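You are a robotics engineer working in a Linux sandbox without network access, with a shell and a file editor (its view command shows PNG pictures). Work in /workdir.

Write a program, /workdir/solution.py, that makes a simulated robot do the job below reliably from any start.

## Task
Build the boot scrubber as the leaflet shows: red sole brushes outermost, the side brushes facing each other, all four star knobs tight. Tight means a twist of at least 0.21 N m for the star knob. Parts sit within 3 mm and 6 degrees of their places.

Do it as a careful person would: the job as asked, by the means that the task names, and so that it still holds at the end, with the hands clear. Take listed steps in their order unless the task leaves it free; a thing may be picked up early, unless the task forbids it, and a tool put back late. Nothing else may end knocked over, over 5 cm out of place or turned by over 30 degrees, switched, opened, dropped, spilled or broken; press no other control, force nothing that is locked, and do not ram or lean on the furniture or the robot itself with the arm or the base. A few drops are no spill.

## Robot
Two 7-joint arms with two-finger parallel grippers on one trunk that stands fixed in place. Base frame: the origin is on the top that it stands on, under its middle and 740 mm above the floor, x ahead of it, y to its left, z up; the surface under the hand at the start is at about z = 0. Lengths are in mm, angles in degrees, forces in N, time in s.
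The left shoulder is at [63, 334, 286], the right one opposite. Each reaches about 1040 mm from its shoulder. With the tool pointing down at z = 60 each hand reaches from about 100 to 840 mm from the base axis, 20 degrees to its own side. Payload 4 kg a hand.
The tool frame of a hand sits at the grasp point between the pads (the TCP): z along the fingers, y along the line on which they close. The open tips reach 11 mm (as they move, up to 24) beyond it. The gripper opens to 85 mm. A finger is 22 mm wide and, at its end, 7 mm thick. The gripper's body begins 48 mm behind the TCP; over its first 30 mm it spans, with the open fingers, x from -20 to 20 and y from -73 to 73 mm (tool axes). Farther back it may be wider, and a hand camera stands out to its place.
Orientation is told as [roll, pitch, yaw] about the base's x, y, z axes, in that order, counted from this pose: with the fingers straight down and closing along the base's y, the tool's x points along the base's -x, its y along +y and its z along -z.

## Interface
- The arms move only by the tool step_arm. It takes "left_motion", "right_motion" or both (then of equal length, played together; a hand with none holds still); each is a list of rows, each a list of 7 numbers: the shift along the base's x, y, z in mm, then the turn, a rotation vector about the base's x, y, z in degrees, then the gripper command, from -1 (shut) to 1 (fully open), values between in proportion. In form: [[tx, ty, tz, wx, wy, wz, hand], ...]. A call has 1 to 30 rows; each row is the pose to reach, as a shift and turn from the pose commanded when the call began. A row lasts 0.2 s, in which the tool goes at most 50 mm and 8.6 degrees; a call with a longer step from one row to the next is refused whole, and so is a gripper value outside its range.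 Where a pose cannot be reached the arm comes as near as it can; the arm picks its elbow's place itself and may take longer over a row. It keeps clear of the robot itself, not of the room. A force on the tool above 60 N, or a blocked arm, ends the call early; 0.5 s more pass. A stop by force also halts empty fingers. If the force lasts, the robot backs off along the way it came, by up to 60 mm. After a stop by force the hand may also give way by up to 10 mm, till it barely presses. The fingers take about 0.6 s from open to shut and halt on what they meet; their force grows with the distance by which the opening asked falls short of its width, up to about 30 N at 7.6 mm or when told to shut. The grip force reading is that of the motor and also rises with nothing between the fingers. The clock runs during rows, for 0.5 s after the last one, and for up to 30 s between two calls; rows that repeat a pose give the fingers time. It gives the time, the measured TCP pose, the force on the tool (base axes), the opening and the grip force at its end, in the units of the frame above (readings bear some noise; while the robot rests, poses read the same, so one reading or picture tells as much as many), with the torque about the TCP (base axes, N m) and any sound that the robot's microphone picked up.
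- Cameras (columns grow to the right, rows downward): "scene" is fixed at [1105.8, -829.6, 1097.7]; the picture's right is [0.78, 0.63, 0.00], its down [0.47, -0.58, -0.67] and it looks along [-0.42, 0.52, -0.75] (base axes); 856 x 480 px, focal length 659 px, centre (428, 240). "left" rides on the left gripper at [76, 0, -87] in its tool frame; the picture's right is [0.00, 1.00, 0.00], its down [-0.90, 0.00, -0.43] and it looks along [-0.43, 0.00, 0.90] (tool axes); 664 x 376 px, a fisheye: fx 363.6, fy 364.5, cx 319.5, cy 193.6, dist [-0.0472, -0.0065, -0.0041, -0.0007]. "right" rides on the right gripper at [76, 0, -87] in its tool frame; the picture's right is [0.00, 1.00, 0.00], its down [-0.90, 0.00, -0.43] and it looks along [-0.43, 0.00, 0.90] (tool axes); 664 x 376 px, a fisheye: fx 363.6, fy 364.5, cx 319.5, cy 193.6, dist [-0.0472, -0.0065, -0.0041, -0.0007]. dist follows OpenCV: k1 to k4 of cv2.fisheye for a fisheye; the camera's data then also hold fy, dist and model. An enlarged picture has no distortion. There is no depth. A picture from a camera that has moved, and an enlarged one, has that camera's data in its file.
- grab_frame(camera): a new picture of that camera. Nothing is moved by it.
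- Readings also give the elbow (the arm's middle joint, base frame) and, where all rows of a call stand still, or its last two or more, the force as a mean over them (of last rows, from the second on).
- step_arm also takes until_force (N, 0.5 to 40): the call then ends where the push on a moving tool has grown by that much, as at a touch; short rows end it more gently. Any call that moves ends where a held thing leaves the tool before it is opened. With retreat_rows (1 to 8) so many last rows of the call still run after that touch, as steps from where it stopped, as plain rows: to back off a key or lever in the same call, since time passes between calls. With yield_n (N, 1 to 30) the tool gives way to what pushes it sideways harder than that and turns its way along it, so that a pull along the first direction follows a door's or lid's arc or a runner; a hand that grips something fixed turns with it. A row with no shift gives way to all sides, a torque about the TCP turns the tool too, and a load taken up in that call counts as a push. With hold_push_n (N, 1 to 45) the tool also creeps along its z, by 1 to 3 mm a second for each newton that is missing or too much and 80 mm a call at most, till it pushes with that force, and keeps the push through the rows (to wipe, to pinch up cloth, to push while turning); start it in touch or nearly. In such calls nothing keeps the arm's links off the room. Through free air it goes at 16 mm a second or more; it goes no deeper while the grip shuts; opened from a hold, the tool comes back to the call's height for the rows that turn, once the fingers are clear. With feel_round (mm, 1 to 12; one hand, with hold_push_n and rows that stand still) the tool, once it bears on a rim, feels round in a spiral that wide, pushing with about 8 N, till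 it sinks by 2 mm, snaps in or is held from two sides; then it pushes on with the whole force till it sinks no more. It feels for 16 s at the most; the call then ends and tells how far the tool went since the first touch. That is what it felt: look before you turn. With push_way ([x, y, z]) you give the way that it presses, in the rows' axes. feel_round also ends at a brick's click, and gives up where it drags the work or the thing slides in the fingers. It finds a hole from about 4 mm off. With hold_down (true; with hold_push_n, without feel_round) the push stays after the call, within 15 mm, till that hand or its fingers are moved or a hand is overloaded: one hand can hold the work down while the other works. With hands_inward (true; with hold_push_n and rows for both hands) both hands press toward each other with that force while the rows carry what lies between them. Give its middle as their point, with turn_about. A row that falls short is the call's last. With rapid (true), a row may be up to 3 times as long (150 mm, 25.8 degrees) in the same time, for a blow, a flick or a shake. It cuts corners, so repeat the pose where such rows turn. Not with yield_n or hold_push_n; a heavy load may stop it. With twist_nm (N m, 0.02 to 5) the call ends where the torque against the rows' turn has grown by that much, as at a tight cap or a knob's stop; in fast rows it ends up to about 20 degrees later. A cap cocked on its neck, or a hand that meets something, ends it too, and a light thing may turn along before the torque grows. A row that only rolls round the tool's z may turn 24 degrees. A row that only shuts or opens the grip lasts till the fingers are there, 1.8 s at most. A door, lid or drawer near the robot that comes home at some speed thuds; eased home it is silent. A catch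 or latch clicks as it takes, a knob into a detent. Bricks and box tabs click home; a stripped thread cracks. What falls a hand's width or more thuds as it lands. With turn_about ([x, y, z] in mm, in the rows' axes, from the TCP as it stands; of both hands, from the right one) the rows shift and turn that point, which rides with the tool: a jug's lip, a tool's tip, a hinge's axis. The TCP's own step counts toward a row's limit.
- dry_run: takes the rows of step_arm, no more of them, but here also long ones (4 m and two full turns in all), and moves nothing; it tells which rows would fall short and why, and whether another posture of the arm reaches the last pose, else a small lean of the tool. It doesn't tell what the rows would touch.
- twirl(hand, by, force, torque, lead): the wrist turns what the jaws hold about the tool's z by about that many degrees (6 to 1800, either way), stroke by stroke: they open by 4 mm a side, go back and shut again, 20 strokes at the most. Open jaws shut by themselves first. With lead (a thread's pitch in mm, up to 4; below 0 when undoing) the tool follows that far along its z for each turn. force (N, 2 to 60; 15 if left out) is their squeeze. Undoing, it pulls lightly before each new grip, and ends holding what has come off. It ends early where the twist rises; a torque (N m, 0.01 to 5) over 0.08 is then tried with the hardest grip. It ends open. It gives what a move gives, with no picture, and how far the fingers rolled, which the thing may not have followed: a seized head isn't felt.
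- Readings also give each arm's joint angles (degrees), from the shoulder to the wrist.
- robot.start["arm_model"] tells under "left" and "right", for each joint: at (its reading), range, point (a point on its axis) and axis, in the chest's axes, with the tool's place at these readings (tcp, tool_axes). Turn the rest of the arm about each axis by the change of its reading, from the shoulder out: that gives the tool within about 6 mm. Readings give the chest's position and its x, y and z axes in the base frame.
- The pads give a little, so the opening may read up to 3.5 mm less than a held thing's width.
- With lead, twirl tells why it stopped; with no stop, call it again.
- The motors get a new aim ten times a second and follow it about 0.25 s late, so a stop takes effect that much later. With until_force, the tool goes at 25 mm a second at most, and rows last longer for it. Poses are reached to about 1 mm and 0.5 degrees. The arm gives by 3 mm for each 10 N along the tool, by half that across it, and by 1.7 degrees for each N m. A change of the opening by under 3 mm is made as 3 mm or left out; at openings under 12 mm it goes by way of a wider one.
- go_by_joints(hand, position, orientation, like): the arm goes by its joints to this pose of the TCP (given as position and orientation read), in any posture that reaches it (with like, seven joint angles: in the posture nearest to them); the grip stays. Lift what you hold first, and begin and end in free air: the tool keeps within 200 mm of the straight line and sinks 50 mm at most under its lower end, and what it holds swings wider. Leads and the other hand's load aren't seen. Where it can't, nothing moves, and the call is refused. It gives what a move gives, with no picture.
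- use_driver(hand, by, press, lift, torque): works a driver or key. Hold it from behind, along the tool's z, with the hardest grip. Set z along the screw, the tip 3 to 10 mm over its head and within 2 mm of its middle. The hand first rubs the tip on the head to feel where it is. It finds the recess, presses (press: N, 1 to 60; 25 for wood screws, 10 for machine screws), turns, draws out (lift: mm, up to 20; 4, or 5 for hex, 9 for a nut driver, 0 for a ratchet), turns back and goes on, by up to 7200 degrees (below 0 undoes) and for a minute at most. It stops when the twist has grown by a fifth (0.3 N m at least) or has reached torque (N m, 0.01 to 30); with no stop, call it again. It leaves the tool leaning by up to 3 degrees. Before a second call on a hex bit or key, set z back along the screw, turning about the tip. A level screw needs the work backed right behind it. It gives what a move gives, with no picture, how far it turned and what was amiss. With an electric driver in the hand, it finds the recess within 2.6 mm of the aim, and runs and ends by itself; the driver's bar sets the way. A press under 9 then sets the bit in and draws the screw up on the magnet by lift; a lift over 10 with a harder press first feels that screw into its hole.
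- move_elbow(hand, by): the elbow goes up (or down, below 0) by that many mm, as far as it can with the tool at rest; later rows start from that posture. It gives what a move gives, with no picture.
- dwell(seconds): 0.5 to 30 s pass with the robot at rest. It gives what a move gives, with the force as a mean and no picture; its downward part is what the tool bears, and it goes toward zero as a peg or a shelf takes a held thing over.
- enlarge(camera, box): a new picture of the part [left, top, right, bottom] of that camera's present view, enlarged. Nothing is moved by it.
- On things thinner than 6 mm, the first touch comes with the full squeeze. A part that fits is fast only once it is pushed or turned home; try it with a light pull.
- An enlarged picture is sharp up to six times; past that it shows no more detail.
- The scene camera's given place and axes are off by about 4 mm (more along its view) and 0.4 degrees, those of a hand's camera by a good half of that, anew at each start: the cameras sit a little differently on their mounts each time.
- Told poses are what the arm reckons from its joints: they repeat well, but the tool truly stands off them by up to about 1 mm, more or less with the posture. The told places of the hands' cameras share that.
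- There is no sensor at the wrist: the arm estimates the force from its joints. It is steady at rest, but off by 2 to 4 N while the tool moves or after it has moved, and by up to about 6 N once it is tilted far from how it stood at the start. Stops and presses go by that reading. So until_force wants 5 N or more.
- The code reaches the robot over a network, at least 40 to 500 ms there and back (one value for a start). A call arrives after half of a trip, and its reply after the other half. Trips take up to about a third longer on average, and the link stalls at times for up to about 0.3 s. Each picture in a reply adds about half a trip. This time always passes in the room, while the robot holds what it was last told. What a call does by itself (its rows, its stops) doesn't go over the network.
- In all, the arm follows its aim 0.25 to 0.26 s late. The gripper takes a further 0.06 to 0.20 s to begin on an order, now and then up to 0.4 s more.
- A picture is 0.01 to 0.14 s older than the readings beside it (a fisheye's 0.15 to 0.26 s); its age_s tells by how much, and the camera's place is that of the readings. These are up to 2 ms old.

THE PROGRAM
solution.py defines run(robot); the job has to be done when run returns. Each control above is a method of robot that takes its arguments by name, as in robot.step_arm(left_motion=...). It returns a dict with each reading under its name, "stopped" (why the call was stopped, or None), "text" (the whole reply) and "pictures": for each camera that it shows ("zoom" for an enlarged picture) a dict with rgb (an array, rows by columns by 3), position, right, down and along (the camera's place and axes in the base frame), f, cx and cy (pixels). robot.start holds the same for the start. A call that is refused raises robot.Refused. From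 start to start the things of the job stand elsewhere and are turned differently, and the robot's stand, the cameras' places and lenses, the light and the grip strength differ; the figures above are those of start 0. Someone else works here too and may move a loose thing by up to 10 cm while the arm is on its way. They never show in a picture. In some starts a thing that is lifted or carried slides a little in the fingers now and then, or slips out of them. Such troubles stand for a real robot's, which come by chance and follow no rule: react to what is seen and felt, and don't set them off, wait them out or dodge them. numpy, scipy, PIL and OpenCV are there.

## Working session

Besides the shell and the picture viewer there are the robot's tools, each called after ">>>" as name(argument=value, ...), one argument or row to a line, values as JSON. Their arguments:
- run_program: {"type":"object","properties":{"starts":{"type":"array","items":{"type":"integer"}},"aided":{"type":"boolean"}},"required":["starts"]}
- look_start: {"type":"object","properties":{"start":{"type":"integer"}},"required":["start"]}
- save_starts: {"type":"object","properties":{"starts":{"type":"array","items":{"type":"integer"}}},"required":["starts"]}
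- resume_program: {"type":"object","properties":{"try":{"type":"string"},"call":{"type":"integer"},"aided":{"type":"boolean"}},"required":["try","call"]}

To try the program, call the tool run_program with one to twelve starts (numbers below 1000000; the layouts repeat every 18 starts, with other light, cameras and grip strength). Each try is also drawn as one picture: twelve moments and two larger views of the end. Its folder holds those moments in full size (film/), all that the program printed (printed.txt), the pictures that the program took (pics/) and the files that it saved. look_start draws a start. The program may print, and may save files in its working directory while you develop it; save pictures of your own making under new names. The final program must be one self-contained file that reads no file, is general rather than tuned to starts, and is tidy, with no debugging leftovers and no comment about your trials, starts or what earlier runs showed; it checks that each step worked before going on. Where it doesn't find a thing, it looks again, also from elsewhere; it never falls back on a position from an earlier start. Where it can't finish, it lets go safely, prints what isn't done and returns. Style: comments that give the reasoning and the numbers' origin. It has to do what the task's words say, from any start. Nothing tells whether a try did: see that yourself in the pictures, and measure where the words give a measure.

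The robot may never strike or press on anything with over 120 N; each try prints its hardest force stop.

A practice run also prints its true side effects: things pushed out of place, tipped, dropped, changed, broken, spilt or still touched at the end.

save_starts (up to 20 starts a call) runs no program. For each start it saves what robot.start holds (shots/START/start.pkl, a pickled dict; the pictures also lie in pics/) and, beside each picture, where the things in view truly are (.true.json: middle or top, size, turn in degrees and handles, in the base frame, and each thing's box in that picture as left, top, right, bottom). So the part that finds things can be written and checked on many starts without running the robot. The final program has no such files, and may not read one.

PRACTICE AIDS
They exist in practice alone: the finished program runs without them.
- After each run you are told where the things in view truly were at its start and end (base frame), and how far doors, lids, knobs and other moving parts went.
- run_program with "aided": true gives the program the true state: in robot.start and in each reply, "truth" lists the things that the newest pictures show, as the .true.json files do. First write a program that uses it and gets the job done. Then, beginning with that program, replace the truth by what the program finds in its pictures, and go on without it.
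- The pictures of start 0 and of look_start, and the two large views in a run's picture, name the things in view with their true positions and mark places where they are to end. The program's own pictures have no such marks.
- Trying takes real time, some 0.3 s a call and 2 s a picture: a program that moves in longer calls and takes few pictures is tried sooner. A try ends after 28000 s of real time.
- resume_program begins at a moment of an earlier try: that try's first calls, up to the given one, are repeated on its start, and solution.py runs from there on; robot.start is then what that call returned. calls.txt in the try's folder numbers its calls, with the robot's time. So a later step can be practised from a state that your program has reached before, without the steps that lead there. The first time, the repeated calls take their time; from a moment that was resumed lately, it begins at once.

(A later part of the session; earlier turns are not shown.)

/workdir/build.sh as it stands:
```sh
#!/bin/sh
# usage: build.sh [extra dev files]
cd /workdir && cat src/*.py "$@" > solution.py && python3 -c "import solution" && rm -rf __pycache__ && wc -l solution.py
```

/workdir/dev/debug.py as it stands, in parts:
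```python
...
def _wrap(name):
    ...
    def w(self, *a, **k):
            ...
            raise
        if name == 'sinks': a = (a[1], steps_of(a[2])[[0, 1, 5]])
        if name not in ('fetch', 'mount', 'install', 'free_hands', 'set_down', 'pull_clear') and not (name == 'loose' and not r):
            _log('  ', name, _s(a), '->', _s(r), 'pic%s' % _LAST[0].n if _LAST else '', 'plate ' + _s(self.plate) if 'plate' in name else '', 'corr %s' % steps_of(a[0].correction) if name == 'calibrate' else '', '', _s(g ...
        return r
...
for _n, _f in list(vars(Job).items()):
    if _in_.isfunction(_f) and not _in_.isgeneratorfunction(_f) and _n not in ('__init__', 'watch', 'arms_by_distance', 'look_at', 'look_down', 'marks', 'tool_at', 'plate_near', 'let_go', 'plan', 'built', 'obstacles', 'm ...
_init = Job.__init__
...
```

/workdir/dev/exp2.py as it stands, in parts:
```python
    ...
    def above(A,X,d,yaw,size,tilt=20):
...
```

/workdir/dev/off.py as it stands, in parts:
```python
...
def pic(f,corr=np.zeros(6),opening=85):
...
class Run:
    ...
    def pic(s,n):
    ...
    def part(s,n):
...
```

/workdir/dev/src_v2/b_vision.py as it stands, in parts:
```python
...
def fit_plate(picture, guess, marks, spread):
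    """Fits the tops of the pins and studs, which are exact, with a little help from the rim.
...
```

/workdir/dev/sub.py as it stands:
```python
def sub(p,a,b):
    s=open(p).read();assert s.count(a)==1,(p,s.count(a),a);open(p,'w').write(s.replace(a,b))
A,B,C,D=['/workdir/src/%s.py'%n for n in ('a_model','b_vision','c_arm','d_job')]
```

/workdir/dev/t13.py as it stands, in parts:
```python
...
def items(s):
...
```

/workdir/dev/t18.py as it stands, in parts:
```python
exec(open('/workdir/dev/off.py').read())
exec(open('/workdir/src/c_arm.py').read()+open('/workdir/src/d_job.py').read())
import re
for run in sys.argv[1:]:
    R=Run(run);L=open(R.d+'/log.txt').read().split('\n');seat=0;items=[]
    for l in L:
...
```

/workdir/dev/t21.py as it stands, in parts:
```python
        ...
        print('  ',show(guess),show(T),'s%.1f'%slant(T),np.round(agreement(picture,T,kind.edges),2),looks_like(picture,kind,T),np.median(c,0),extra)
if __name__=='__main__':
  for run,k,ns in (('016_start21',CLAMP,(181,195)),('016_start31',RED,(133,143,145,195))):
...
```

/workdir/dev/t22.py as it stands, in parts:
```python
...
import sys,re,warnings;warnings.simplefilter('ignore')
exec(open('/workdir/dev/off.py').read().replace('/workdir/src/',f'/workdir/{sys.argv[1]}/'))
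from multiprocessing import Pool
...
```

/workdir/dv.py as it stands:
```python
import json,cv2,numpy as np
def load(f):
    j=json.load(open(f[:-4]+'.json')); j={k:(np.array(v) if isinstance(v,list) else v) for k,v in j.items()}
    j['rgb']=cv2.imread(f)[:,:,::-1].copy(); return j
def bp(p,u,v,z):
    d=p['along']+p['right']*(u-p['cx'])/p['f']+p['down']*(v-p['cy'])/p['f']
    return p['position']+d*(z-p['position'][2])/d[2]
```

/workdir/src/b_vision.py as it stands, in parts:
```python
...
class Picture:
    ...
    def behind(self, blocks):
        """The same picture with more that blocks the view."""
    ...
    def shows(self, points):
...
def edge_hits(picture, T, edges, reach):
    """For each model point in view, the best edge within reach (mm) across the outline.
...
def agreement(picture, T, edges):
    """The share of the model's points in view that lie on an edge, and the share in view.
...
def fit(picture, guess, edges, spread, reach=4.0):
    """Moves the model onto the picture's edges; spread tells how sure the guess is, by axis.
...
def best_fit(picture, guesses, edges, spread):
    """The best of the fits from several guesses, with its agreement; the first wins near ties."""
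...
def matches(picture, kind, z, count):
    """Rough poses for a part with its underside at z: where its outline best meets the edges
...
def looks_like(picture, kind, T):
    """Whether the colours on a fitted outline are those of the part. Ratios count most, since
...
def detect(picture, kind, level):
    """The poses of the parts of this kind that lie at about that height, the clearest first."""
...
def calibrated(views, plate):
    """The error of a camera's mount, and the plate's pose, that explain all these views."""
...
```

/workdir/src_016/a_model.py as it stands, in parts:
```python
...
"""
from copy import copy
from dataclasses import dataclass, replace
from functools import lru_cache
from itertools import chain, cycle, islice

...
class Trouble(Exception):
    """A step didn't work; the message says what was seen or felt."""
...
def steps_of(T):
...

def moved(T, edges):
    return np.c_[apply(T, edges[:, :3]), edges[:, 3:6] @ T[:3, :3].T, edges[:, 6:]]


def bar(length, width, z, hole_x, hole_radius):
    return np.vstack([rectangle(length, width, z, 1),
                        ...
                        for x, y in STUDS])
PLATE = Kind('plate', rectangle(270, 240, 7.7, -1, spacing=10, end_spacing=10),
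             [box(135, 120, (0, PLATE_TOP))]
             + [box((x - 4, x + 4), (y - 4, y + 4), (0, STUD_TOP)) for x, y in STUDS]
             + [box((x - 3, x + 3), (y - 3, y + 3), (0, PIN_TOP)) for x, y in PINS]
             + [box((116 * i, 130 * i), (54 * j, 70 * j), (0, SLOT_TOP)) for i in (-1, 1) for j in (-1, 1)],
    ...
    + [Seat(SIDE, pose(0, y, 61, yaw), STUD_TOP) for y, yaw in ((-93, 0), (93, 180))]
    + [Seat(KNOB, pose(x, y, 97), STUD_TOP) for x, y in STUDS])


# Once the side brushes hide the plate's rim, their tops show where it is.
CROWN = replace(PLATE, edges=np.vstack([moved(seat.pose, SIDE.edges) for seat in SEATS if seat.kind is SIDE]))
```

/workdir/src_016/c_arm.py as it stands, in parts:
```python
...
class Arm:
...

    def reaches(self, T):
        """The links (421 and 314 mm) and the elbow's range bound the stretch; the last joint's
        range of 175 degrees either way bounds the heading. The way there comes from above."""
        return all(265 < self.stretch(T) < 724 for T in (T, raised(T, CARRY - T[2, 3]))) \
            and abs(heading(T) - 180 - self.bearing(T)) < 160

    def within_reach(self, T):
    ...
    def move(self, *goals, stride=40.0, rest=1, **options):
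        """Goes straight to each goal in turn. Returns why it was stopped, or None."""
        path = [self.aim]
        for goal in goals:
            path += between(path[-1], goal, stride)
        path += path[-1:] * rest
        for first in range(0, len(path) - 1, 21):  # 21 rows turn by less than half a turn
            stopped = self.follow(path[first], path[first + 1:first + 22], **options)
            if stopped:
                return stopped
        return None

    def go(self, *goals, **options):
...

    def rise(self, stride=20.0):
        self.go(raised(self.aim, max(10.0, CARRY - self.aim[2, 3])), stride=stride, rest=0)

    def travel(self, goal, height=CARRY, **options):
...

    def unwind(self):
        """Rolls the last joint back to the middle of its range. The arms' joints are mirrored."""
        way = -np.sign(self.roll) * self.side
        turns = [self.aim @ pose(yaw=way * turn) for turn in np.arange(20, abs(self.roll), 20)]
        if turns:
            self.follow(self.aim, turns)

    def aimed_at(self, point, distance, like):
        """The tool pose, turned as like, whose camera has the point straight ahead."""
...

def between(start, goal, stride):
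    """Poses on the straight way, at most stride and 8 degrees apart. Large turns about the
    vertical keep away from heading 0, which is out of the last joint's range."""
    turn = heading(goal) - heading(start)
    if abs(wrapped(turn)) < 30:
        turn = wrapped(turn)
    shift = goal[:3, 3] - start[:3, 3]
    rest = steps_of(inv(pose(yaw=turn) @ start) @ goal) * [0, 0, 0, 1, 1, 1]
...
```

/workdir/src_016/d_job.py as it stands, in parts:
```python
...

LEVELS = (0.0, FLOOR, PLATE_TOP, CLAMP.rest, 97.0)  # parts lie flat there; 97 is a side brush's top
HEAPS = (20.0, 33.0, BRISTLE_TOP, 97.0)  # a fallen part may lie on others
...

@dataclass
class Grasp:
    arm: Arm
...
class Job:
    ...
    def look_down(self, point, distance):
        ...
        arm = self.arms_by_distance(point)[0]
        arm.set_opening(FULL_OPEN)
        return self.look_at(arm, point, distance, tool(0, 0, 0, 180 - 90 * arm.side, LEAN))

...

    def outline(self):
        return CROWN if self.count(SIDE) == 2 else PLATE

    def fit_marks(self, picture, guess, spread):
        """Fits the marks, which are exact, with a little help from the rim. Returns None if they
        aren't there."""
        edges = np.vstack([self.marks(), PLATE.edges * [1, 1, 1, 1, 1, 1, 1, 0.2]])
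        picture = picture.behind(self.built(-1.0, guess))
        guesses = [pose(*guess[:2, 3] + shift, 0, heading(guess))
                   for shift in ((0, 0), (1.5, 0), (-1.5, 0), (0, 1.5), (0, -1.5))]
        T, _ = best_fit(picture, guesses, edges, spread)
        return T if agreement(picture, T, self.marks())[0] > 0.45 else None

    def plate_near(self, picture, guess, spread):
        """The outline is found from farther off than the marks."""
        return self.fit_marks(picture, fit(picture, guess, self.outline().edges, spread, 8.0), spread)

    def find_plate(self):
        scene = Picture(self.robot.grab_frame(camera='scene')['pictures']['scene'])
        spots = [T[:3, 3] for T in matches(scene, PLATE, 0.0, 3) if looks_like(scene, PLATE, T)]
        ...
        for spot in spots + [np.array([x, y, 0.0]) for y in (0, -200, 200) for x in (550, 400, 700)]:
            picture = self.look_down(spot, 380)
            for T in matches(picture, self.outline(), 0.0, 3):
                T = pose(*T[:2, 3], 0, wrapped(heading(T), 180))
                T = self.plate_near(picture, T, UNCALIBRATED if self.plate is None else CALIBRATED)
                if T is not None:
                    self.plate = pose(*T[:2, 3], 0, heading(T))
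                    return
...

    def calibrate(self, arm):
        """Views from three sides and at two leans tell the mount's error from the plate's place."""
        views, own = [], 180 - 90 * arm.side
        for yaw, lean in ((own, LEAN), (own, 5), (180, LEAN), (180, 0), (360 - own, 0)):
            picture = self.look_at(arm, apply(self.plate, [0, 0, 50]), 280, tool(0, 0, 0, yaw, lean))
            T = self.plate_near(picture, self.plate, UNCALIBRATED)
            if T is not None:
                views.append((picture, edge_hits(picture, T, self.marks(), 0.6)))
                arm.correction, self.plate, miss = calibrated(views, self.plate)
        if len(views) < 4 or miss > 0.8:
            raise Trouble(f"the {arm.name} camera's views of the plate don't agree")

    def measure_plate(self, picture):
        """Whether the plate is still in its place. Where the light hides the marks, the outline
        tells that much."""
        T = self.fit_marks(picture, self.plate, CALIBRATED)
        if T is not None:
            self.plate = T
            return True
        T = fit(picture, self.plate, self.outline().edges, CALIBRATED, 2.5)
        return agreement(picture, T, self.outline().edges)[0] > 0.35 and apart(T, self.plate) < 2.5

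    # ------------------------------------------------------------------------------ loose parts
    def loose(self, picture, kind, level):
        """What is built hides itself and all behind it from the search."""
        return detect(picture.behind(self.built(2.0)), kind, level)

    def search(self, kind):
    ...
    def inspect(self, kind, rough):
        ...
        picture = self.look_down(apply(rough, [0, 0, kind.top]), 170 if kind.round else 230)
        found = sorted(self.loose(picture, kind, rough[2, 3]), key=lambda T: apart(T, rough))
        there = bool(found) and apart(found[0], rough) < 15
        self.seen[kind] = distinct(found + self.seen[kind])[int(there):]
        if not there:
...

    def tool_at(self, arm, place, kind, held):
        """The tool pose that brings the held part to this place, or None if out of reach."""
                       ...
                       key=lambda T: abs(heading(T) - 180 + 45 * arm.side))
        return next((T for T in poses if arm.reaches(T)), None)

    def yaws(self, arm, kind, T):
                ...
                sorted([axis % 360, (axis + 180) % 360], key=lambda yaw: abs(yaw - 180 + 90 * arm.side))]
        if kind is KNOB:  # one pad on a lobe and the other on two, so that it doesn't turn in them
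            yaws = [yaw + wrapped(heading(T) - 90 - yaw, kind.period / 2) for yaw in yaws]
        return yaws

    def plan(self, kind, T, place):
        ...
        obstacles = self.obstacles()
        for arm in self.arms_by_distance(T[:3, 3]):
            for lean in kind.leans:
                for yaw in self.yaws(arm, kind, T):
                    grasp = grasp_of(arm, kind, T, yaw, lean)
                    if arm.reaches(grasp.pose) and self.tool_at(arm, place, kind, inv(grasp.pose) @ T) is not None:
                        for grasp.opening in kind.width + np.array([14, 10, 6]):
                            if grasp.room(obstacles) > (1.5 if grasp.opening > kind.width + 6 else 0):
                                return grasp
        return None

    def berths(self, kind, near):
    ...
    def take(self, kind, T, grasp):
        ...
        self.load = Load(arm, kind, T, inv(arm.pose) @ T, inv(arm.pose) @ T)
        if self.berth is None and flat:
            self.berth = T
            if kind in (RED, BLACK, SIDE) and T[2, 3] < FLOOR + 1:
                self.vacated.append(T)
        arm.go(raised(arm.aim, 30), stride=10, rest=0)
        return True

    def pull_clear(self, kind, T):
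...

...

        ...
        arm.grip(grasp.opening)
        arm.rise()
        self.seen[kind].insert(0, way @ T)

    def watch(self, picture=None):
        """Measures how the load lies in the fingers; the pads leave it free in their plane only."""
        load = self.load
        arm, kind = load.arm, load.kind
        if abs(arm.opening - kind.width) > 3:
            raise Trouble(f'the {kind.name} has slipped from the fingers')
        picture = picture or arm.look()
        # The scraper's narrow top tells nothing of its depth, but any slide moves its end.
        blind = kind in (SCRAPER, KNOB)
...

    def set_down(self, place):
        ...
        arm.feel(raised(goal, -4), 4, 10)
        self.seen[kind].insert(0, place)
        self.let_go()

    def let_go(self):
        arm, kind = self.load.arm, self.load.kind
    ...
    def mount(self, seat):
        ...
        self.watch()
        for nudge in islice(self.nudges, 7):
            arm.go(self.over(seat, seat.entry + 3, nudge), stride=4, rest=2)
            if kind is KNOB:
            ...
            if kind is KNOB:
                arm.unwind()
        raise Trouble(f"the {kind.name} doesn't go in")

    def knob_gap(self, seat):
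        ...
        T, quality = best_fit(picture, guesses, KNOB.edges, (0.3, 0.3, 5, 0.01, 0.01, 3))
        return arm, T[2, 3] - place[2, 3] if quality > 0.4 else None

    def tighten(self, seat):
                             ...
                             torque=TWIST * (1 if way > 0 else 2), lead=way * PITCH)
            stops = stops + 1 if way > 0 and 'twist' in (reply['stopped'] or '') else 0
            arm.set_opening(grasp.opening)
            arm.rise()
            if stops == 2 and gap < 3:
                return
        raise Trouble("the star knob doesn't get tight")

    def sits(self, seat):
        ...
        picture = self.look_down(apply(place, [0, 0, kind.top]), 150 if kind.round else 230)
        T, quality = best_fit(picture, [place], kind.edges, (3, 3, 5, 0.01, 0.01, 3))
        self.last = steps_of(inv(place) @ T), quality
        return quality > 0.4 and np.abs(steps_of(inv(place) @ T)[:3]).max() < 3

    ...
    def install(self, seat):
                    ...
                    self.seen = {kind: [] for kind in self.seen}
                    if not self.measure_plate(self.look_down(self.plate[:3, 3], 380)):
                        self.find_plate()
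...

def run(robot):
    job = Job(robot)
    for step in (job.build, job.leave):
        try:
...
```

```bash
cd /workdir && python3 - <<'E'
exec(open('/workdir/dev/sub.py').read())
# --- model
sub(A,'''    + [Seat(KNOB, pose(x, y, 97), STUD_TOP) for x, y in STUDS])


# Once the side brushes hide the plate's rim, their tops show where it is.
CROWN = replace(PLATE, edges=np.vstack([moved(seat.pose, SIDE.edges) for seat in SEATS if seat.kind is SIDE]))
''','''    + [Seat(KNOB, pose(x, y, 97), STUD_TOP) for x, y in STUDS])
''')
sub(A,'''def moved(T, edges):
    return np.c_[apply(T, edges[:, :3]), edges[:, 3:6] @ T[:3, :3].T, edges[:, 6:]]


''','')
sub(A,'''PLATE = Kind('plate', rectangle(270, 240, 7.7, -1, spacing=10, end_spacing=10),
             [box(135, 120, (0, PLATE_TOP))]
             + [box((x - 4, x + 4), (y - 4, y + 4), (0, STUD_TOP)) for x, y in STUDS]
''','''STUD_BOXES = [box((x - 4, x + 4), (y - 4, y + 4), (0, STUD_TOP)) for x, y in STUDS]
PLATE = Kind('plate', rectangle(270, 240, 7.7, -1, spacing=10, end_spacing=10),
             [box(135, 120, (0, PLATE_TOP))] + STUD_BOXES
''')
# --- arm
sub(C,'''    def reaches(self, T):
        """The links (421 and 314 mm) and the elbow's range bound the stretch; the last joint's
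        range of 175 degrees either way bounds the heading. The way there comes from above."""
        return all(265 < self.stretch(T) < 724 for T in (T, raised(T, CARRY - T[2, 3]))) \\
            and abs(heading(T) - 180 - self.bearing(T)) < 160
''','''    def reaches(self, T, spare=0.0):
        """The links (421 and 314 mm) and the elbow's range bound the stretch; the last joint's
        range of 175 degrees either way bounds the heading. The way there comes from above."""
        stretches = self.stretch(T), self.stretch(raised(T, CARRY - T[2, 3]))
        return 265 + spare < min(stretches) and max(stretches) < 724 - spare \\
            and abs(heading(T) - 180 - self.bearing(T)) < 160 - spare
''')
sub(C,'''        """Goes straight to each goal in turn. Returns why it was stopped, or None."""
        path = [self.aim]
        for goal in goals:
            path += between(path[-1], goal, stride)
''','''        """Goes straight to each goal in turn. Returns why it was stopped, or None."""
        # Large turns keep away from heading 0, where the last joint's range ends. After turning
        # a knob the hand may stand past it; that joint's angle (mirrored for the arms) tells.
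        rough = 180 + self.bearing(self.aim) - self.side * self.roll
        path, now = [self.aim], rough + wrapped(heading(self.aim) - rough)
        for goal in goals:
            turn = heading(goal) - now
            turn = wrapped(turn) if abs(wrapped(turn)) < 30 else turn
            path += between(path[-1], goal, turn, stride)
            now += turn
''')
sub(C,'''    def unwind(self):
        """Rolls the last joint back to the middle of its range. The arms' joints are mirrored."""
        way = -np.sign(self.roll) * self.side
        turns = [self.aim @ pose(yaw=way * turn) for turn in np.arange(20, abs(self.roll), 20)]
        if turns:
            self.follow(self.aim, turns)

''','')
sub(C,'''def between(start, goal, stride):
    """Poses on the straight way, at most stride and 8 degrees apart. Large turns about the
    vertical keep away from heading 0, which is out of the last joint's range."""
    turn = heading(goal) - heading(start)
    if abs(wrapped(turn)) < 30:
        turn = wrapped(turn)
''','''def between(start, goal, turn, stride):
    """Poses on the straight way, at most stride and 8 degrees apart, with that turn about the
    vertical."""
''')
sub(C,'''    def rise(self, stride=20.0):
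        self.go(raised(self.aim, max(10.0, CARRY - self.aim[2, 3])), stride=stride, rest=0)
''','''    def lift(self):
        """Lifts by feel. The parts weigh under 3 N, so what resists is fast and is let go."""
        if self.feel(raised(self.aim, 20), 5, 15):
            self.grip(self.opening + 8)
            raise Trouble(f'the {self.name} hand was held back')

    def rise(self, stride=20.0):
        self.go(raised(self.aim, max(10.0, CARRY - self.aim[2, 3])), stride=stride, rest=0)
''')
# --- job
sub(D,'''    def outline(self):
        return CROWN if self.count(SIDE) == 2 else PLATE

    def fit_marks(self, picture, guess, spread):
        """Fits the marks, which are exact, with a little help from the rim. Returns None if they
        aren't there."""
        edges = np.vstack([self.marks(), PLATE.edges * [1, 1, 1, 1, 1, 1, 1, 0.2]])
        picture = picture.behind(self.built(-1.0, guess))
        guesses = [pose(*guess[:2, 3] + shift, 0, heading(guess))
                   for shift in ((0, 0), (1.5, 0), (-1.5, 0), (0, 1.5), (0, -1.5))]
        T, _ = best_fit(picture, guesses, edges, spread)
        return T if agreement(picture, T, self.marks())[0] > 0.45 else None

    def plate_near(self, picture, guess, spread):
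        """The outline is found from farther off than the marks."""
        return self.fit_marks(picture, fit(picture, guess, self.outline().edges, spread, 8.0), spread)
''','''    def fit_plate(self, picture, guess, spread, far=False):
        """Fits the marks, which are exact, with a little help from the rim, which is found from
        farther off. Returns the pose and how well the marks and the rim agree with it."""
        picture = picture.behind(self.built(-1.0, guess))
        if far:
            guess = fit(picture, guess, PLATE.edges, spread, 8.0)
        guesses = [pose(*guess[:2, 3] + shift, 0, heading(guess))
                   for shift in ((0, 0), (1.5, 0), (-1.5, 0), (0, 1.5), (0, -1.5))]
        edges = np.vstack([self.marks(), PLATE.edges * [1, 1, 1, 1, 1, 1, 1, 0.2]])
        T, _ = best_fit(picture, guesses, edges, spread)
        if agreement(picture, T, self.marks())[0] < MARKS_SEEN:
            T = fit(picture, guesses[0], PLATE.edges, spread)
        rim, share = agreement(picture, T, PLATE.edges)
        return T, agreement(picture, T, self.marks())[0], rim * (share > 0.15)
''')
sub(D,'''            picture = self.look_down(spot, 380)
            for T in matches(picture, self.outline(), 0.0, 3):
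                T = pose(*T[:2, 3], 0, wrapped(heading(T), 180))
                T = self.plate_near(picture, T, UNCALIBRATED if self.plate is None else CALIBRATED)
                if T is not None:
''','''            picture = self.look_down(spot, 380)
            for T in matches(picture, PLATE, 0.0, 3):
                T = pose(*T[:2, 3], 0, wrapped(heading(T), 180))
                T, marks, rim = self.fit_plate(picture, T, CALIBRATED if self.done else UNCALIBRATED, True)
                if rim > (0.4 if marks > MARKS_SEEN else RIM_SEEN) and picture.shows(T[:3, 3]):
''')
sub(D,'''        """Views from three sides and at two leans tell the mount's error from the plate's place."""
        views, own = [], 180 - 90 * arm.side
        for yaw, lean in ((own, LEAN), (own, 5), (180, LEAN), (180, 0), (360 - own, 0)):
            picture = self.look_at(arm, apply(self.plate, [0, 0, 50]), 280, tool(0, 0, 0, yaw, lean))
            T = self.plate_near(picture, self.plate, UNCALIBRATED)
            if T is not None:
                views.append((picture, edge_hits(picture, T, self.marks(), 0.6)))
                arm.correction, self.plate, miss = calibrated(views, self.plate)
        if len(views) < 4 or miss > 0.8:
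''','''        """Views from three sides and at two leans tell the mount's shift and tilt from the plate's
        place; views from beside each other tell its roll from the plate's turn."""
        views, own = [], 180 - 90 * arm.side
        for yaw, lean, aside in ((own, 5, 0), (own, LEAN, 110), (own, LEAN, -110), (180, LEAN, 100),
                                 (180, LEAN, -100), (180, 0, 0), (360 - own, 0, 0)):
            point = apply(pose(*self.plate[:2, 3], 50, yaw), [0, aside, 0])
            picture = self.look_at(arm, point, 280, tool(0, 0, 0, yaw, lean))
            T, marks, _ = self.fit_plate(picture, self.plate, UNCALIBRATED, True)
            if marks > MARKS_SEEN:
                views.append((picture, edge_hits(picture, T, self.marks(), 0.6)))
                arm.correction, self.plate, miss = calibrated(views, self.plate)
        if len(views) < 5 or miss > 0.9:
''')
sub(D,'''        """Whether the plate is still in its place. Where the light hides the marks, the outline
        tells that much."""
        T = self.fit_marks(picture, self.plate, CALIBRATED)
        if T is not None:
            self.plate = T
            return True
        T = fit(picture, self.plate, self.outline().edges, CALIBRATED, 2.5)
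        return agreement(picture, T, self.outline().edges)[0] > 0.35 and apart(T, self.plate) < 2.5
''','''        """Whether the plate is still about in its place. Where the light or a knob hides the
        marks, the rim tells."""
        T, marks, rim = self.fit_plate(picture, self.plate, CALIBRATED)
        if marks > MARKS_SEEN or rim > RIM_SEEN:
            self.plate = T
        return self.plate is T
''')
sub(D,'''LEVELS = (0.0''','''MARKS_SEEN, RIM_SEEN = 0.45, 0.7  # the agreement from which they count as found

LEVELS = (0.0''')
sub(D,'''        """What is built hides itself and all behind it from the search."""
        return detect(picture.behind(self.built(2.0)), kind, level)
''','''        """What is built hides itself and all behind it from the search. A knob on a stud may be
        fast on it."""
        studs = [self.plate @ pose(x, y) for x, y in STUDS if kind is KNOB]
        return [T for T in detect(picture.behind(self.built(2.0)), kind, level)
                if all(apart(T, stud) > 12 for stud in studs)]
''')
sub(D,'''        found = sorted(self.loose(picture, kind, rough[2, 3]), key=lambda T: apart(T, rough))
        there = bool(found) and apart(found[0], rough) < 15
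        self.seen[kind]''','''        z = rough[2, 3]
        for level in (z, kind.rest, z - 6, z + 6):  # seen from afar, its height is unsure
            found = sorted(self.loose(picture, kind, level), key=lambda T: apart(T, rough))
            there = bool(found) and apart(found[0], rough) < 15
            if there:
                break
        self.seen[kind]''')
sub(D,'''    def tool_at(self, arm, place, kind, held):''','''    def tool_at(self, arm, place, kind, held, spare=-3.0):''')
sub(D,'''        return next((T for T in poses if arm.reaches(T)), None)''','''        return next((T for T in poses if arm.reaches(T, spare)), None)''')
sub(D,'''        for arm in self.arms_by_distance(T[:3, 3]):
            for lean in kind.leans:
                for yaw in self.yaws(arm, kind, T):
                    grasp = grasp_of(arm, kind, T, yaw, lean)
                    if arm.reaches(grasp.pose) and self.tool_at(arm, place, kind, inv(grasp.pose) @ T) is not None:
                        for grasp.opening in kind.width + np.array([14, 10, 6]):
                            if grasp.room(obstacles) > (1.5 if grasp.opening > kind.width + 6 else 0):
                                return grasp
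        return None
''','''        for arm, spare, lean in product(self.arms_by_distance(T[:3, 3]), (4, 0), kind.leans):
            for yaw in self.yaws(arm, kind, T):
                grasp = grasp_of(arm, kind, T, yaw, lean)
                goal = self.tool_at(arm, place, kind, inv(grasp.pose) @ T, spare)
                if goal is not None and arm.reaches(grasp.pose, spare):
                    for play, needed in ((14, 1.5), (10, 1.5), (6, 0)):
                        grasp.opening = kind.width + play
                        if grasp.room(obstacles) > needed:
                            return grasp
        return None
''')
sub(A,'from itertools import chain, cycle, islice','from itertools import chain, cycle, islice, product')
sub(D,'''        if self.berth is None and flat:
            self.berth = T
            if kind in (RED, BLACK, SIDE) and T[2, 3] < FLOOR + 1:
                self.vacated.append(T)
        arm.go(raised(arm.aim, 30), stride=10, rest=0)
        return True
''','''        if flat:
            self.berth = T
            if kind in (RED, BLACK, SIDE) and T[2, 3] < FLOOR + 1:
                self.vacated.append(T)
        arm.lift()
        return True
''')
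sub(D,'''        self.seen[kind].insert(0, place)
        self.let_go()
''','''        self.seen[kind].insert(0, place)
        self.berth = None
        self.let_go()
''')
sub(D,'''        for nudge in islice(self.nudges, 7):
''','''        # A scraper that meets a slot's wall tilts unseen in the pads, so it gets one try a grasp.
        for nudge in islice(self.nudges, 1 if kind is SCRAPER else 7):
''')
sub(D,'''            if kind is KNOB:
                arm.unwind()
        raise''','''        raise''')
sub(D,'''        arm.unwind()
        arm.set_opening(FULL_OPEN)
        picture = self.look_at(arm, apply(place''','''        arm.set_opening(FULL_OPEN)
        picture = self.look_at(arm, apply(place''')
sub(D,'''T[2, 3] - place[2, 3] if quality > 0.4 else None''','''T[2, 3] - place[2, 3] if quality > 0.4 and looks_like(picture, KNOB, T) else None''')
sub(D,'''        T, quality = best_fit(picture, [place], kind.edges, (3, 3, 5, 0.01, 0.01, 3))
''','''        picture = picture.behind(placed(self.plate, STUD_BOXES, 1.0))
        T, quality = best_fit(picture, [place], kind.edges, (3, 3, 5, 0.01, 0.01, 3))
''')
sub(D,'''            load = self.load
            load.arm.move(rest=3)  # fingers that lost their part take that long to shut
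            if load.arm.opening > 2.5:
                load.arm.rise(stride=10)
''','''            load = self.load
            load.arm.move(rest=3)  # fingers that lost their part take that long to shut
            if load.arm.opening > 2.5 and load.arm.command < -0.99:
                load.arm.lift()
                load.arm.rise(stride=10)
''')
sub(D,'''                arm.rise()
            arm.unwind()
''','''                arm.rise()
''')
sub(D,'''                    if not self.measure_plate(self.look_down(self.plate[:3, 3], 380)):''','''                    if not self.measure_plate(self.look_down(self.plate_view(), 380)):''')
E
grep -n "twirl" -A1 runs/016_start27/log.txt | grep twirl | sed 's/  */ /g' | cut -c100-420 | head -12
```

```text
9] w 48.0 q7 164 {'by': 1800, 'force': 20, 'torque': 0.35, 'lead': 1.25} ['fingers rolled: 910.0', 'strokes: 6']
9] w 47.1 q7 164 {'by': 1800, 'force': 20, 'torque': 0.35, 'lead': 1.25} ['fingers rolled: 910.0', 'strokes: 6']
.16] w 47.1 q7 112 {'by': 1800, 'force': 20, 'torque': 0.35, 'lead': 1.25} ['fingers rolled: 125.0', 'strokes: 3', 'stopped: the twist at the wrist rose to the torque asked for']
1] w 47.1 q7 44 {'by': 1800, 'force': 20, 'torque': 0.35, 'lead': 1.25} ['fingers rolled: 2.0', 'strokes: 2', 'stopped: the twist at the wrist rose to the torque asked for']
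w 48.0 q7 171 {'by': 1800, 'force': 20, 'torque': 0.35, 'lead': 1.25} ['fingers rolled: 940.0', 'strokes: 6']
w 47.1 q7 77 {'by': 1800, 'force': 20, 'torque': 0.35, 'lead': 1.25} ['fingers rolled: 643.0', 'strokes: 6']
2] w 48.4 q7 36 {'by': 1800, 'force': 20, 'torque': 0.35, 'lead': 1.25} ['fingers rolled: 220.0', 'strokes: 4', 'stopped: the twist at the wrist rose to the torque asked for']
 w 48.4 q7 44 {'by': 1800, 'force': 20, 'torque': 0.35, 'lead': 1.25} ['fingers rolled: 49.0', 'strokes: 2', 'stopped: the twist at the wrist rose to the torque asked for']
03] w 48.4 q7 -170 {'by': 1800, 'force': 20, 'torque': 0.35, 'lead': 1.25} ['fingers rolled: 920.0', 'strokes: 6']
0.06] w 48.0 q7 -166 {'by': 1800, 'force': 20, 'torque': 0.35, 'lead': 1.25} ['fingers rolled: 910.0', 'strokes: 6']
.08] w 46.8 q7 -24 {'by': 1800, 'force': 20, 'torque': 0.35, 'lead': 1.25} ['fingers rolled: 190.0', 'strokes: 4', 'stopped: the twist at the wrist rose to the torque asked for']
.07] w 47.1 q7 -22 {'by': 1800, 'force': 20, 'torque': 0.35, 'lead': 1.25} ['fingers rolled: 2.0', 'strokes: 2', 'stopped: the twist at the wrist rose to the torque asked for']
```

```bash
cd /workdir && grep -h "twirl" runs/01*/log.txt | grep -o "\['.*" | sed -e 's/[0-9.-]\+/N/g' | sort | uniq -c; grep -h "REFUSED" runs/01*/log.txt | sed -e 's/[0-9.-]\+/N/g' | sort | uniq -c; grep -oh "stopped in row[^]]*" runs/01[2356]*/log.txt | sed -e 's/[0-9.-]\+/N/g; s/left\|right/X/' | cut -c1-150 | sort | uniq -c | sort -rn | head
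```

```text
      3 ['fingers rolled: N', 'strokes: N', 'stopped: it turns too hard, or the strokes slip, at about N N m']
      1 ['fingers rolled: N', 'strokes: N', 'stopped: the grip shut on nothing']
    113 ['fingers rolled: N', 'strokes: N', 'stopped: the jaws are shut, and hold nothing']
     56 ['fingers rolled: N', 'strokes: N', 'stopped: the twist at the wrist rose to the torque asked for']
     62 ['fingers rolled: N', 'strokes: N']
      2 ['hardest press of base, trunk or arm so far: N N', 'stops so far: N', 'fingers rolled: N', 'strokes: N', 'stopped: the twist at the wrist rose to the torque asked for']
      4 ['hardest press of base, trunk or arm so far: N N', 'stops so far: N', 'fingers rolled: N', 'strokes: N']
      1       REFUSED step_arm row N steps farther than a row can; nothing moved
    219 stopped in row N (X hand): the force on the tool changed by as much as was asked; the commanded pose now lies on the row's line, as far along as the t
     13 stopped in row N (X hand): the held thing left the tool; the commanded pose is now the measured one)
     13 stopped in row N (X hand): the held thing left the tool; the commanded pose is now the measured one'
      6 stopped in row N (X hand): the force on the tool passed its limit at N N (the readings are from after the stop); the commanded pose is now the measure
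      4 stopped in row N (X hand): the arm was blocked; the commanded pose is now the measured one)
      4 stopped in row N (X hand): the arm was blocked; the commanded pose is now the measured one'
      1 stopped in row N (X hand): the arm was blocked (upper arm on something outside); the commanded pose is now the measured one'
```

```bash
cd /workdir && grep -H "turns too hard\|grip shut on nothing" runs/01*/log.txt | sed 's/  */ /g' | cut -c1-330; grep -H "arm was blocked\|passed its limit" runs/01[2356]*/log.txt | grep -v '!!' | sed 's/  */ /g' | cut -c1-150; grep -H -B3 "REFUSED" runs/01*/log.txt | sed 's/  */ /g' | cut -c1-200
```

```text
runs/010_start1/log.txt: 418 twirl l t 774.2 <587.7 97.8 132.4 r1.2 p0.5 y118.0> F [0.0, 3.3, 0.3] [-0.49, -0.13, 0.1] w 0.0 q7 0 {'by': 1800, 'force': 20, 'torque': 0.35, 'lead': 1.25} ['fingers rolled: 0.0', 'strokes: 0', 'stopped: the grip shut on nothing']
runs/015_start17/log.txt: 394 twirl l t 868.7 <681.4 77.6 125.0 r0.0 p0.4 y137.3> F [0.8, 0.0, -0.4] [-0.06, 0.04, -0.02] w 47.1 q7 29 {'by': 1800, 'force': 20, 'torque': 0.35, 'lead': 1.25} ['fingers rolled: 182.0', 'strokes: 4', 'stopped: it turns too hard, or the strokes slip, at about 0.34 N m']
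runs/016_start18/log.txt: 423 twirl l t 1170.3 <437.7 26.3 125.4 r0.4 p-0.3 y24.8> F [1.0, 1.1, 0.6] [-0.24, 0.2, 0.04] w 47.6 q7 93 {'by': 1800, 'force': 20, 'torque': 0.35, 'lead': 1.25} ['fingers rolled: 645.0', 'strokes: 8', 'stopped: it turns too hard, or the strokes slip, at about 0.34 N m']
runs/016_start35/log.txt: 457 twirl l t 1011.7 <680.7 79.6 125.4 r0.0 p0.0 y155.8> F [0.3, 0.3, 1.4] [-0.1, -0.09, 0.12] w 47.4 q7 13 {'by': 1800, 'force': 20, 'torque': 0.35, 'lead': 1.25} ['fingers rolled: 157.0', 'strokes: 4', 'stopped: it turns too hard, or the strokes slip, at about 0.32 N m']
runs/012_start7/log.txt: 335 step_ l t 710.4 <397.7 289.7 84.3 r0.3 p24.9 y-88.4> err [ 8.2 -1.6 49.5] F [-2.1, 0.2, 1.3] [0.04, -0.29, -0.24] w 81.2 
runs/016_start18/log.txt: 761 step_ r t 2075.1 <602.9 -112.4 148.2 r-0.7 p1.8 y-27.4> err [ -1.7 -1.8 -13.8] F [-1.0, -1.1, -21.9] [0.49, -0.37, -0.06
runs/016_start23/log.txt: 594 step_ l t 1714.3 <397.4 273.9 160.5 r0.6 p0.6 y169.2> err [ 2.9 2.9 83.2] F [-0.8, -0.1, 0.9] [0.06, 0.15, 0.11] w 0.0 q
runs/016_start23/log.txt: 621 step_ r t 1767.8 <218.7 36.7 128.7 r-7.1 p26.8 y-95.4> err [12.7 5. 18.7] F [-2.1, -0.1, 4.5] [-0.04, -0.44, -0.26] w 85
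runs/016_start23/log.txt: 669 step_ l t 1868.7 <503.0 -89.2 140.2 r-3.5 p-4.6 y142.3> err [-4.1 66.2 62.6] F [-0.1, 0.3, -18.1] [-0.1, 0.36, -0.09] w 
runs/016_start31/log.txt: 669 step_ r t 1819.9 <440.0 75.8 192.7 r-0.8 p-2.3 y-137.0> err [ -3. -1.5 -15.1] F [-2.1, -2.9, -27.3] [0.46, 0.26, -0.02] 
runs/016_start31/log.txt: 674 step_ r t 1825.5 <435.0 75.7 184.0 r-1.7 p-5.5 y-136.6> err [ -4.1 -0. -17.1] F [-1.1, -3.2, -27.8] [0.39, 0.25, 0.03] w
runs/016_start31/log.txt: 679 step_ r t 1831.0 <432.0 74.5 179.2 r-2.5 p-8.1 y-136.5> err [ -1.9 -1.2 -13.4] F [1.4, -1.1, -27.1] [0.3, 0.11, 0.02] w 
runs/011_start1/log.txt- sits [star knob#14] -> [[-0.11 -0.31 8.79 0. 0. 0.21] 1.00] pic431 
runs/011_start1/log.txt-SITS (array([-0.11, -0.31, 8.79, 0. , 0. , 0.21]), np.float64(1.0))
runs/011_start1/log.txt- 432 step_ l t 862.0 <592.7 122.9 183.9 r-0.3 p24.9 y89.9> err [ 0.1 -0. 0.6] F [-0.6, 2.6, 0.6] [-0.46, -0.03, -0.01] w 46.4 q7 114 
runs/011_start1/log.txt: REFUSED step_arm row 1 steps farther than a row can; nothing moved
```

```bash
cd /workdir && python3 - <<'E'
exec(open('/workdir/dev/sub.py').read())
sub(C,'''        if self.feel(raised(self.aim, 20), 5, 15):
            self.grip(self.opening + 8)
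            raise Trouble(f'the {self.name} hand was held back')
''','''        stopped = self.move(raised(self.aim, 20), stride=5, rest=0, until_force=15)
        if stopped:
            self.grip(self.opening + 8)
            raise Trouble(f'the {self.name} hand could not lift ({stopped})')
''')
sub(D,'''self.look_down(self.plate_view(), 380)''','''self.look_at_plate(self.plate[:3, 3])''')
sub(D,'''            picture = self.look_down(spot, 380)
''','''            picture = self.look_at_plate(spot)
''')
sub(D,'''    def find_plate(self):
''','''    def look_at_plate(self, spot):
        """From over its middle, the side brushes would hide two of its edges."""
        return self.look_down(spot - [0, 110 if self.count(SIDE) else 0, 0], 380)

    def find_plate(self):
''')
sub(D,'''                load.arm.lift()
                load.arm.rise(stride=10)
''','''                if load.pose[2, 3] < STUD_TOP:
                    load.arm.lift()
                load.arm.rise(stride=10)
''')
sub(D,'''            stops = stops + 1 if way > 0 and 'twist' in (reply['stopped'] or '') else 0
            arm.set_opening(grasp.opening)
            arm.rise()
            if stops == 2 and gap < 3:
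                return
''','''            stops = stops + 1 if way > 0 and twist_at_stop(reply) > 0.8 * TWIST else 0
            arm.set_opening(grasp.opening)
            arm.rise()
            if 'nothing' in (reply['stopped'] or ''):
                raise Trouble("the fingers didn't find the star knob")
            if stops == 2 and gap < 3.5:
                return
''')
sub(D,'''@dataclass
class Load:''','''def twist_at_stop(reply):
    """The twist that ended a twirl: the one asked for, or that at which the pads slipped."""
    why = reply['stopped'] or ''
    slip = re.search(r'slip, at about ([\\d.]+) N m', why)
    return float(slip[1]) if slip else TWIST if 'torque asked for' in why else 0.0


@dataclass
class Load:''')
sub(A,'from copy import copy\n','import re\nfrom copy import copy\n')
sub(D,'''    for step in (job.build, job.leave):''','''    for step in (job.build, job.free_hands, job.leave):''')
sub('/workdir/dev/debug.py',"'plate_near', ","'look_at_plate', ")
sub('/workdir/dev/debug.py',"'outline', 'fit_marks', ","")
sub('/workdir/dev/debug.py',"if name == 'sinks':","if name == 'fit_plate': a = a[:1]\n        if name == 'sinks':")
sub('/workdir/dev/debug.py',"if 'plate' in name else ''","if 'plate' in name and self.plate is not None and name != 'fit_plate' else ''")
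E
cat > dev/t23.py <<'E'
# replay logged looks through the present Job code
import sys,re,warnings;warnings.simplefilter('ignore')
exec(open('/workdir/dev/off.py').read())
exec(open('/workdir/src/c_arm.py').read()+open('/workdir/src/d_job.py').read().replace('def run(','def run_('))
from multiprocessing import Pool
KS={k.name:k for k in (RED,BLACK,SCRAPER,CLAMP,SLEEVE,SIDE,KNOB)}
def P6(s):
    v=[float(x) for x in re.findall(r'-?[\d.]+',s)];return pose(v[0],v[1],v[2],v[5],v[4],v[3])
def one(run):
    R=Run(run);out=[];j=Job.__new__(Job);j.done=[];j.plate=None
    held={h[0]:h for h in R.held};prev=None;bad=False
    for l in open(R.d+'/log.txt'):
        m=re.match(r'>> install.*#(\d+)',l)
        if m: j.done=SEATS[:int(m[1])];seat=SEATS[int(m[1])]
        if '!!' in l and len(j.done)>=16 and not bad: bad=1
        m=re.search(r'(measure_plate|find_plate).*pic(\d+) plate (<.*>)',l)
        if m:
            n=int(m[2]);new=P6(m[3])
            if m[1]=='find_plate':
                if j.plate is None:
                    p=R.pic(n);p.camera=p.told
                    T=matches(p,PLATE,0.,3)[0];T=pose(*T[:2,3],0,wrapped(heading(T),180))
                    T,a,b=j.fit_plate(p,T,UNCALIBRATED,True);out.append(('find',run,n,0,a,b,apart(T,new)))
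                else: bad=2
            elif bad<2:
                p=R.pic(n)
                if n in held: k,T,_=R.part(n);p=p.behind(placed(T,k.boxes,1.))
                T,a,b=j.fit_plate(p,new@pose(1,-1,0,.2),CALIBRATED)
                out.append(('mount' if n in held else 'retry',run,n,len(j.done),a,b,apart(T@seat.pose,new@seat.pose)))
            j.plate=new
        m=re.search(r'knob_gap.*-> \[\w+ (\S+)\] pic(\d+)',l)
        if m and bad<2 and m[1]!='None':
            p=R.pic(int(m[2]));place=j.plate@seat.pose
            T,q=best_fit(p,[raised(T, z) for z in (0, 4, 8) for T in turns_of(KNOB, place)],KNOB.edges,(0.3, 0.3, 5, 0.01, 0.01, 3))
            out.append(('gap',run,int(m[2]),len(j.done),q,float(looks_like(p,KNOB,T)),T[2,3]-place[2,3]-float(m[1])))
        m=re.search(r'sits \[(.*)#(\d+)\] -> (\w+) pic(\d+)',l)
        if m and int(m[2])<14 and bad<2:
            p=R.pic(int(m[4])).behind(placed(j.plate,STUD_BOXES,1.));place=j.plate@seat.pose
            T,q=best_fit(p,[place],seat.kind.edges,(3, 3, 5, 0.01, 0.01, 3))
            out.append(('sits'+m[3],run,int(m[4]),len(j.done),q,0,np.abs(steps_of(inv(place)@T)[:3]).max()))
    return out
if __name__=='__main__':
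  runs=[os.path.basename(d) for d in sorted(glob.glob('/workdir/runs/01[56]_*'))]
  with Pool(2) as P: out=sum(P.map(one,runs),[])
  pickle.dump(out,open('/tmp/t23.pkl','wb'))
  for w in ('find','mount','retry','gap','sitsTrue','sitsFalse'):
    for name,lo,hi in (('sole',0,4),('scr',4,6),('clamp',6,8),('sleeve',8,12),('side',12,14),('knob',14,17),('last',17,18)):
        a=np.array([o[4:] for o in out if o[0]==w and lo<=o[3]<hi])
        if len(a): print(w,name,len(a),'a',np.percentile(a[:,0],[0,10,50,100]),'b',np.percentile(a[:,1],[0,10,50]),'d',np.percentile(a[:,2],[0,50,90,100]))
E
export OMP_NUM_THREADS=1 OPENBLAS_NUM_THREADS=1; time python3 dev/t23.py
```

```text
find sole 10 a [1. 1. 1. 1.] b [0.87 0.87 0.93] d [0.01 0.04 0.05 0.06]
mount sole 40 a [0.96 0.97 1.   1.  ] b [0.78 0.83 0.89] d [0.01 0.04 0.06 0.08]
mount scr 28 a [1. 1. 1. 1.] b [0.55 0.76 0.83] d [0.04 0.06 0.1  0.12]
mount clamp 16 a [0.89 0.95 1.   1.  ] b [0.8 0.8 0.8] d [0.02 0.06 0.12 0.13]
mount sleeve 32 a [0.97 1.   1.   1.  ] b [0.33 0.54 0.86] d [0.03 0.07 0.13 0.17]
mount side 16 a [0.78 0.8  0.86 1.  ] b [0.  0.  0.5] d [0.   0.08 0.11 0.14]
mount knob 24 a [0.65 0.72 0.84 0.92] b [0.   0.   0.97] d [0.03 0.11 0.48 2.64]
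mount last 5 a [0.81 0.83 0.87 0.9 ] b [0.   0.   0.06] d [0.02 0.03 0.05 0.05]
retry sole 4 a [1. 1. 1. 1.] b [0.9  0.9  0.94] d [0.06 0.09 0.1  0.1 ]
retry scr 18 a [1. 1. 1. 1.] b [0.91 0.91 0.92] d [0.03 0.06 0.1  0.11]
retry clamp 8 a [1. 1. 1. 1.] b [0.9 0.9 0.9] d [0.04 0.06 0.09 0.11]
retry sleeve 1 a [1. 1. 1. 1.] b [0.82 0.82 0.82] d [0.03 0.03 0.03 0.03]
retry side 3 a [1. 1. 1. 1.] b [0.78 0.79 0.84] d [0.02 0.04 0.07 0.08]
retry knob 4 a [0.03 0.13 0.42 0.63] b [0. 0. 0.] d [0.27 0.94 1.9  2.29]
retry last 9 a [0.   0.   0.   0.11] b [0. 0. 0.] d [1.23 1.78 2.13 2.19]
gap knob 88 a [0.68 0.75 0.81 0.93] b [1. 1. 1.] d [-0.29 -0.01  0.12  0.24]
sitsTrue sole 40 a [0.92 0.94 0.95 1.  ] b [0. 0. 0.] d [0.05 0.69 1.05 1.23]
sitsTrue scr 18 a [0.99 1.   1.   1.  ] b [0. 0. 0.] d [0.29 0.72 1.59 2.86]
sitsTrue clamp 16 a [1. 1. 1. 1.] b [0. 0. 0.] d [0.16 0.5  1.14 1.82]
sitsTrue sleeve 32 a [0.76 0.83 0.94 1.  ] b [0. 0. 0.] d [0.27 1.03 1.48 2.32]
sitsTrue side 16 a [0.93 0.97 1.   1.  ] b [0. 0. 0.] d [0.66 1.06 1.39 1.6 ]
sitsFalse sole 4 a [0.04 0.04 0.06 0.1 ] b [0. 0. 0.] d [1.93 2.15 6.29 8.06]
sitsFalse scr 18 a [0.18 0.18 0.22 0.24] b [0. 0. 0.] d [1.45 3.01 3.42 3.54]
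sitsFalse clamp 8 a [0.   0.07 0.1  0.27] b [0. 0. 0.] d [ 0.4   2.88  9.64 15.27]
sitsFalse sleeve 1 a [0.92 0.92 0.92 0.92] b [0. 0. 0.] d [2.15 2.15 2.15 2.15]
sitsFalse side 3 a [0.   0.02 0.09 0.29] b [0. 0. 0.] d [ 0.74  2.97 18.95 22.95]
real	0m25.984s
user	0m46.135s
sys	0m0.348s
```

```bash
cd /workdir && cat > /tmp/t.py <<'E'
import pickle
for o in pickle.load(open('/tmp/t23.pkl','rb')):
    if o[0]=='mount' and o[3]>=14 and (o[6]>.3 or o[4]<.75): print(o)
E
python3 /tmp/t.py; grep -E "measure_plate|find_plate|knob_gap|install" runs/015_start10/log.txt | tail -n +20 | sed -n 12,40p | sed 's/  */ /g' | cut -c1-120
```

```text
('mount', '015_start10', 391, 14, np.float64(0.9008572631412082), np.float64(1.0), np.float64(0.6365593364428611))
('mount', '015_start10', 438, 15, np.float64(0.7776583266444504), np.float64(0.0), np.float64(0.4809687475410752))
('mount', '015_start10', 512, 16, np.float64(0.8855453067355685), np.float64(1.0), np.float64(2.638595584914605))
('mount', '015_start17', 419, 15, np.float64(0.7378900609910488), np.float64(0.0), np.float64(0.47632471977260343))
('mount', '015_start17', 478, 16, np.float64(0.6503466665744781), np.float64(0.2554410010576248), np.float64(0.088766628637435))
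('mount', '016_start31', 504, 15, np.float64(0.7072254568338394), np.float64(0.0), np.float64(0.1639402665558449))
('mount', '016_start31', 559, 16, np.float64(0.6763040274381638), np.float64(1.0), np.float64(0.14029140450239547))
 measure_plate [pic351] -> True pic351 plate <511.1 -23.9 -0.3 r0.0 p0.0 y0.3> 
 measure_plate [pic370] -> True pic370 plate <511.1 -23.1 -0.2 r0.0 p0.0 y0.6> 
>> install [star knob#14] call 381
 measure_plate [pic391] -> True pic391 plate <510.8 -22.8 -1.4 r-0.0 p0.0 y0.8> 
 knob_gap [star knob#14] -> [left 7.69] pic403 
 knob_gap [star knob#14] -> [left 4.69] pic410 
 knob_gap [star knob#14] -> [left 1.26] pic417 
 knob_gap [star knob#14] -> [left 1.03] pic424 
>> install [star knob#15] call 428
 measure_plate [pic438] -> True pic438 plate <511.1 -21.7 -1.3 r-0.0 p-0.0 y1.0> 
 knob_gap [star knob#15] -> [left 7.70] pic450 
 knob_gap [star knob#15] -> [left 3.86] pic457 
 knob_gap [star knob#15] -> [left 0.90] pic464 
 knob_gap [star knob#15] -> [left 0.99] pic471 
 knob_gap [star knob#15] -> [left 0.68] pic478 
 knob_gap [star knob#15] -> [left 0.63] pic485 
>> install [star knob#16] call 489
 measure_plate [pic512] -> True pic512 plate <511.1 -21.7 -1.3 r-0.0 p-0.0 y1.0> 
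 !! knob_gap the right hand ended 12 mm short (None)
 !! install the star knob couldn't be fitted
```

```bash
cd /workdir && cat > dev/t24.py <<'E'
import sys,re,warnings;warnings.simplefilter('ignore')
exec(open('/workdir/dev/off.py').read())
out={}
for d in sorted(glob.glob('/workdir/runs/01[56]_*')):
    R=Run(os.path.basename(d))
    for n,name,held,plate in R.held[:110]:
        try: kind,T0,_=R.part(n)
        except ValueError: continue
        p=R.pic(n)
        blind = kind in (SCRAPER, KNOB);depth = 0.01 if blind else 4
        spread = (4, 4 if kind.round else 1, depth, 0.01, 0.01 if kind.round else depth, 3)
        T,q=best_fit(p,[T0],kind.edges,spread)
        out.setdefault(name,[]).append([*steps_of(inv(T0)@T)[[0,1,2,4,5]],q])
for k,a in out.items():
    a=np.array(a);print(k,len(a),'med',np.median(a,0),'sd',a.std(0),'qmin',np.percentile(a[:,5],[0,5]))
E
export OMP_NUM_THREADS=1; python3 dev/t24.py; ./build.sh dev/debug.py; python3 -c "import ast;ast.parse(open('solution.py').read())"; python3 -m pyflakes solution.py 2>&1 | head
```

```text
red sole brush 83 med [-0.11  0.    0.25  0.02 -0.    0.97] sd [0.93 0.13 1.24 0.26 0.11 0.09] qmin [0.32 0.86]
black sole brush 80 med [-0.12 -0.    0.26  0.02 -0.    0.97] sd [0.08 0.02 0.23 0.09 0.01 0.05] qmin [0.79 0.87]
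scraper bar 169 med [ 0.06 -0.   -0.    0.    0.01  1.  ] sd [0.05 0.06 0.   0.   0.07 0.03] qmin [0.91 0.94]
clamp bar 56 med [-0.04  0.   -0.2   0.07 -0.    0.97] sd [0.07 0.01 0.33 0.11 0.01 0.13] qmin [0.66 0.66]
spacer sleeve 56 med [ 0.    0.    0.01 -0.   -0.    0.86] sd [0.03 0.27 1.05 0.   0.   0.07] qmin [0.56 0.8 ]
side brush 56 med [ 0.04 -0.04 -0.3   0.01 -0.    0.98] sd [0.15 0.05 0.32 0.12 0.02 0.08] qmin [0.78 0.78]
star knob 56 med [ 0.    0.   -0.    0.   -0.02  0.77] sd [0.11 0.05 0.   0.   0.25 0.08] qmin [0.38 0.62]
1355 solution.py
python3.13: No module named pyflakes
```

```bash
cd /workdir && cat > dev/stop6.py <<'E'

_inst = Job.install
def _i6(self, seat):
    if len(self.done) >= 6: raise SystemExit
    return _inst(self, seat)
Job.install = _i6
E
./build.sh dev/debug.py dev/stop6.py
```

```text
1361 solution.py
```

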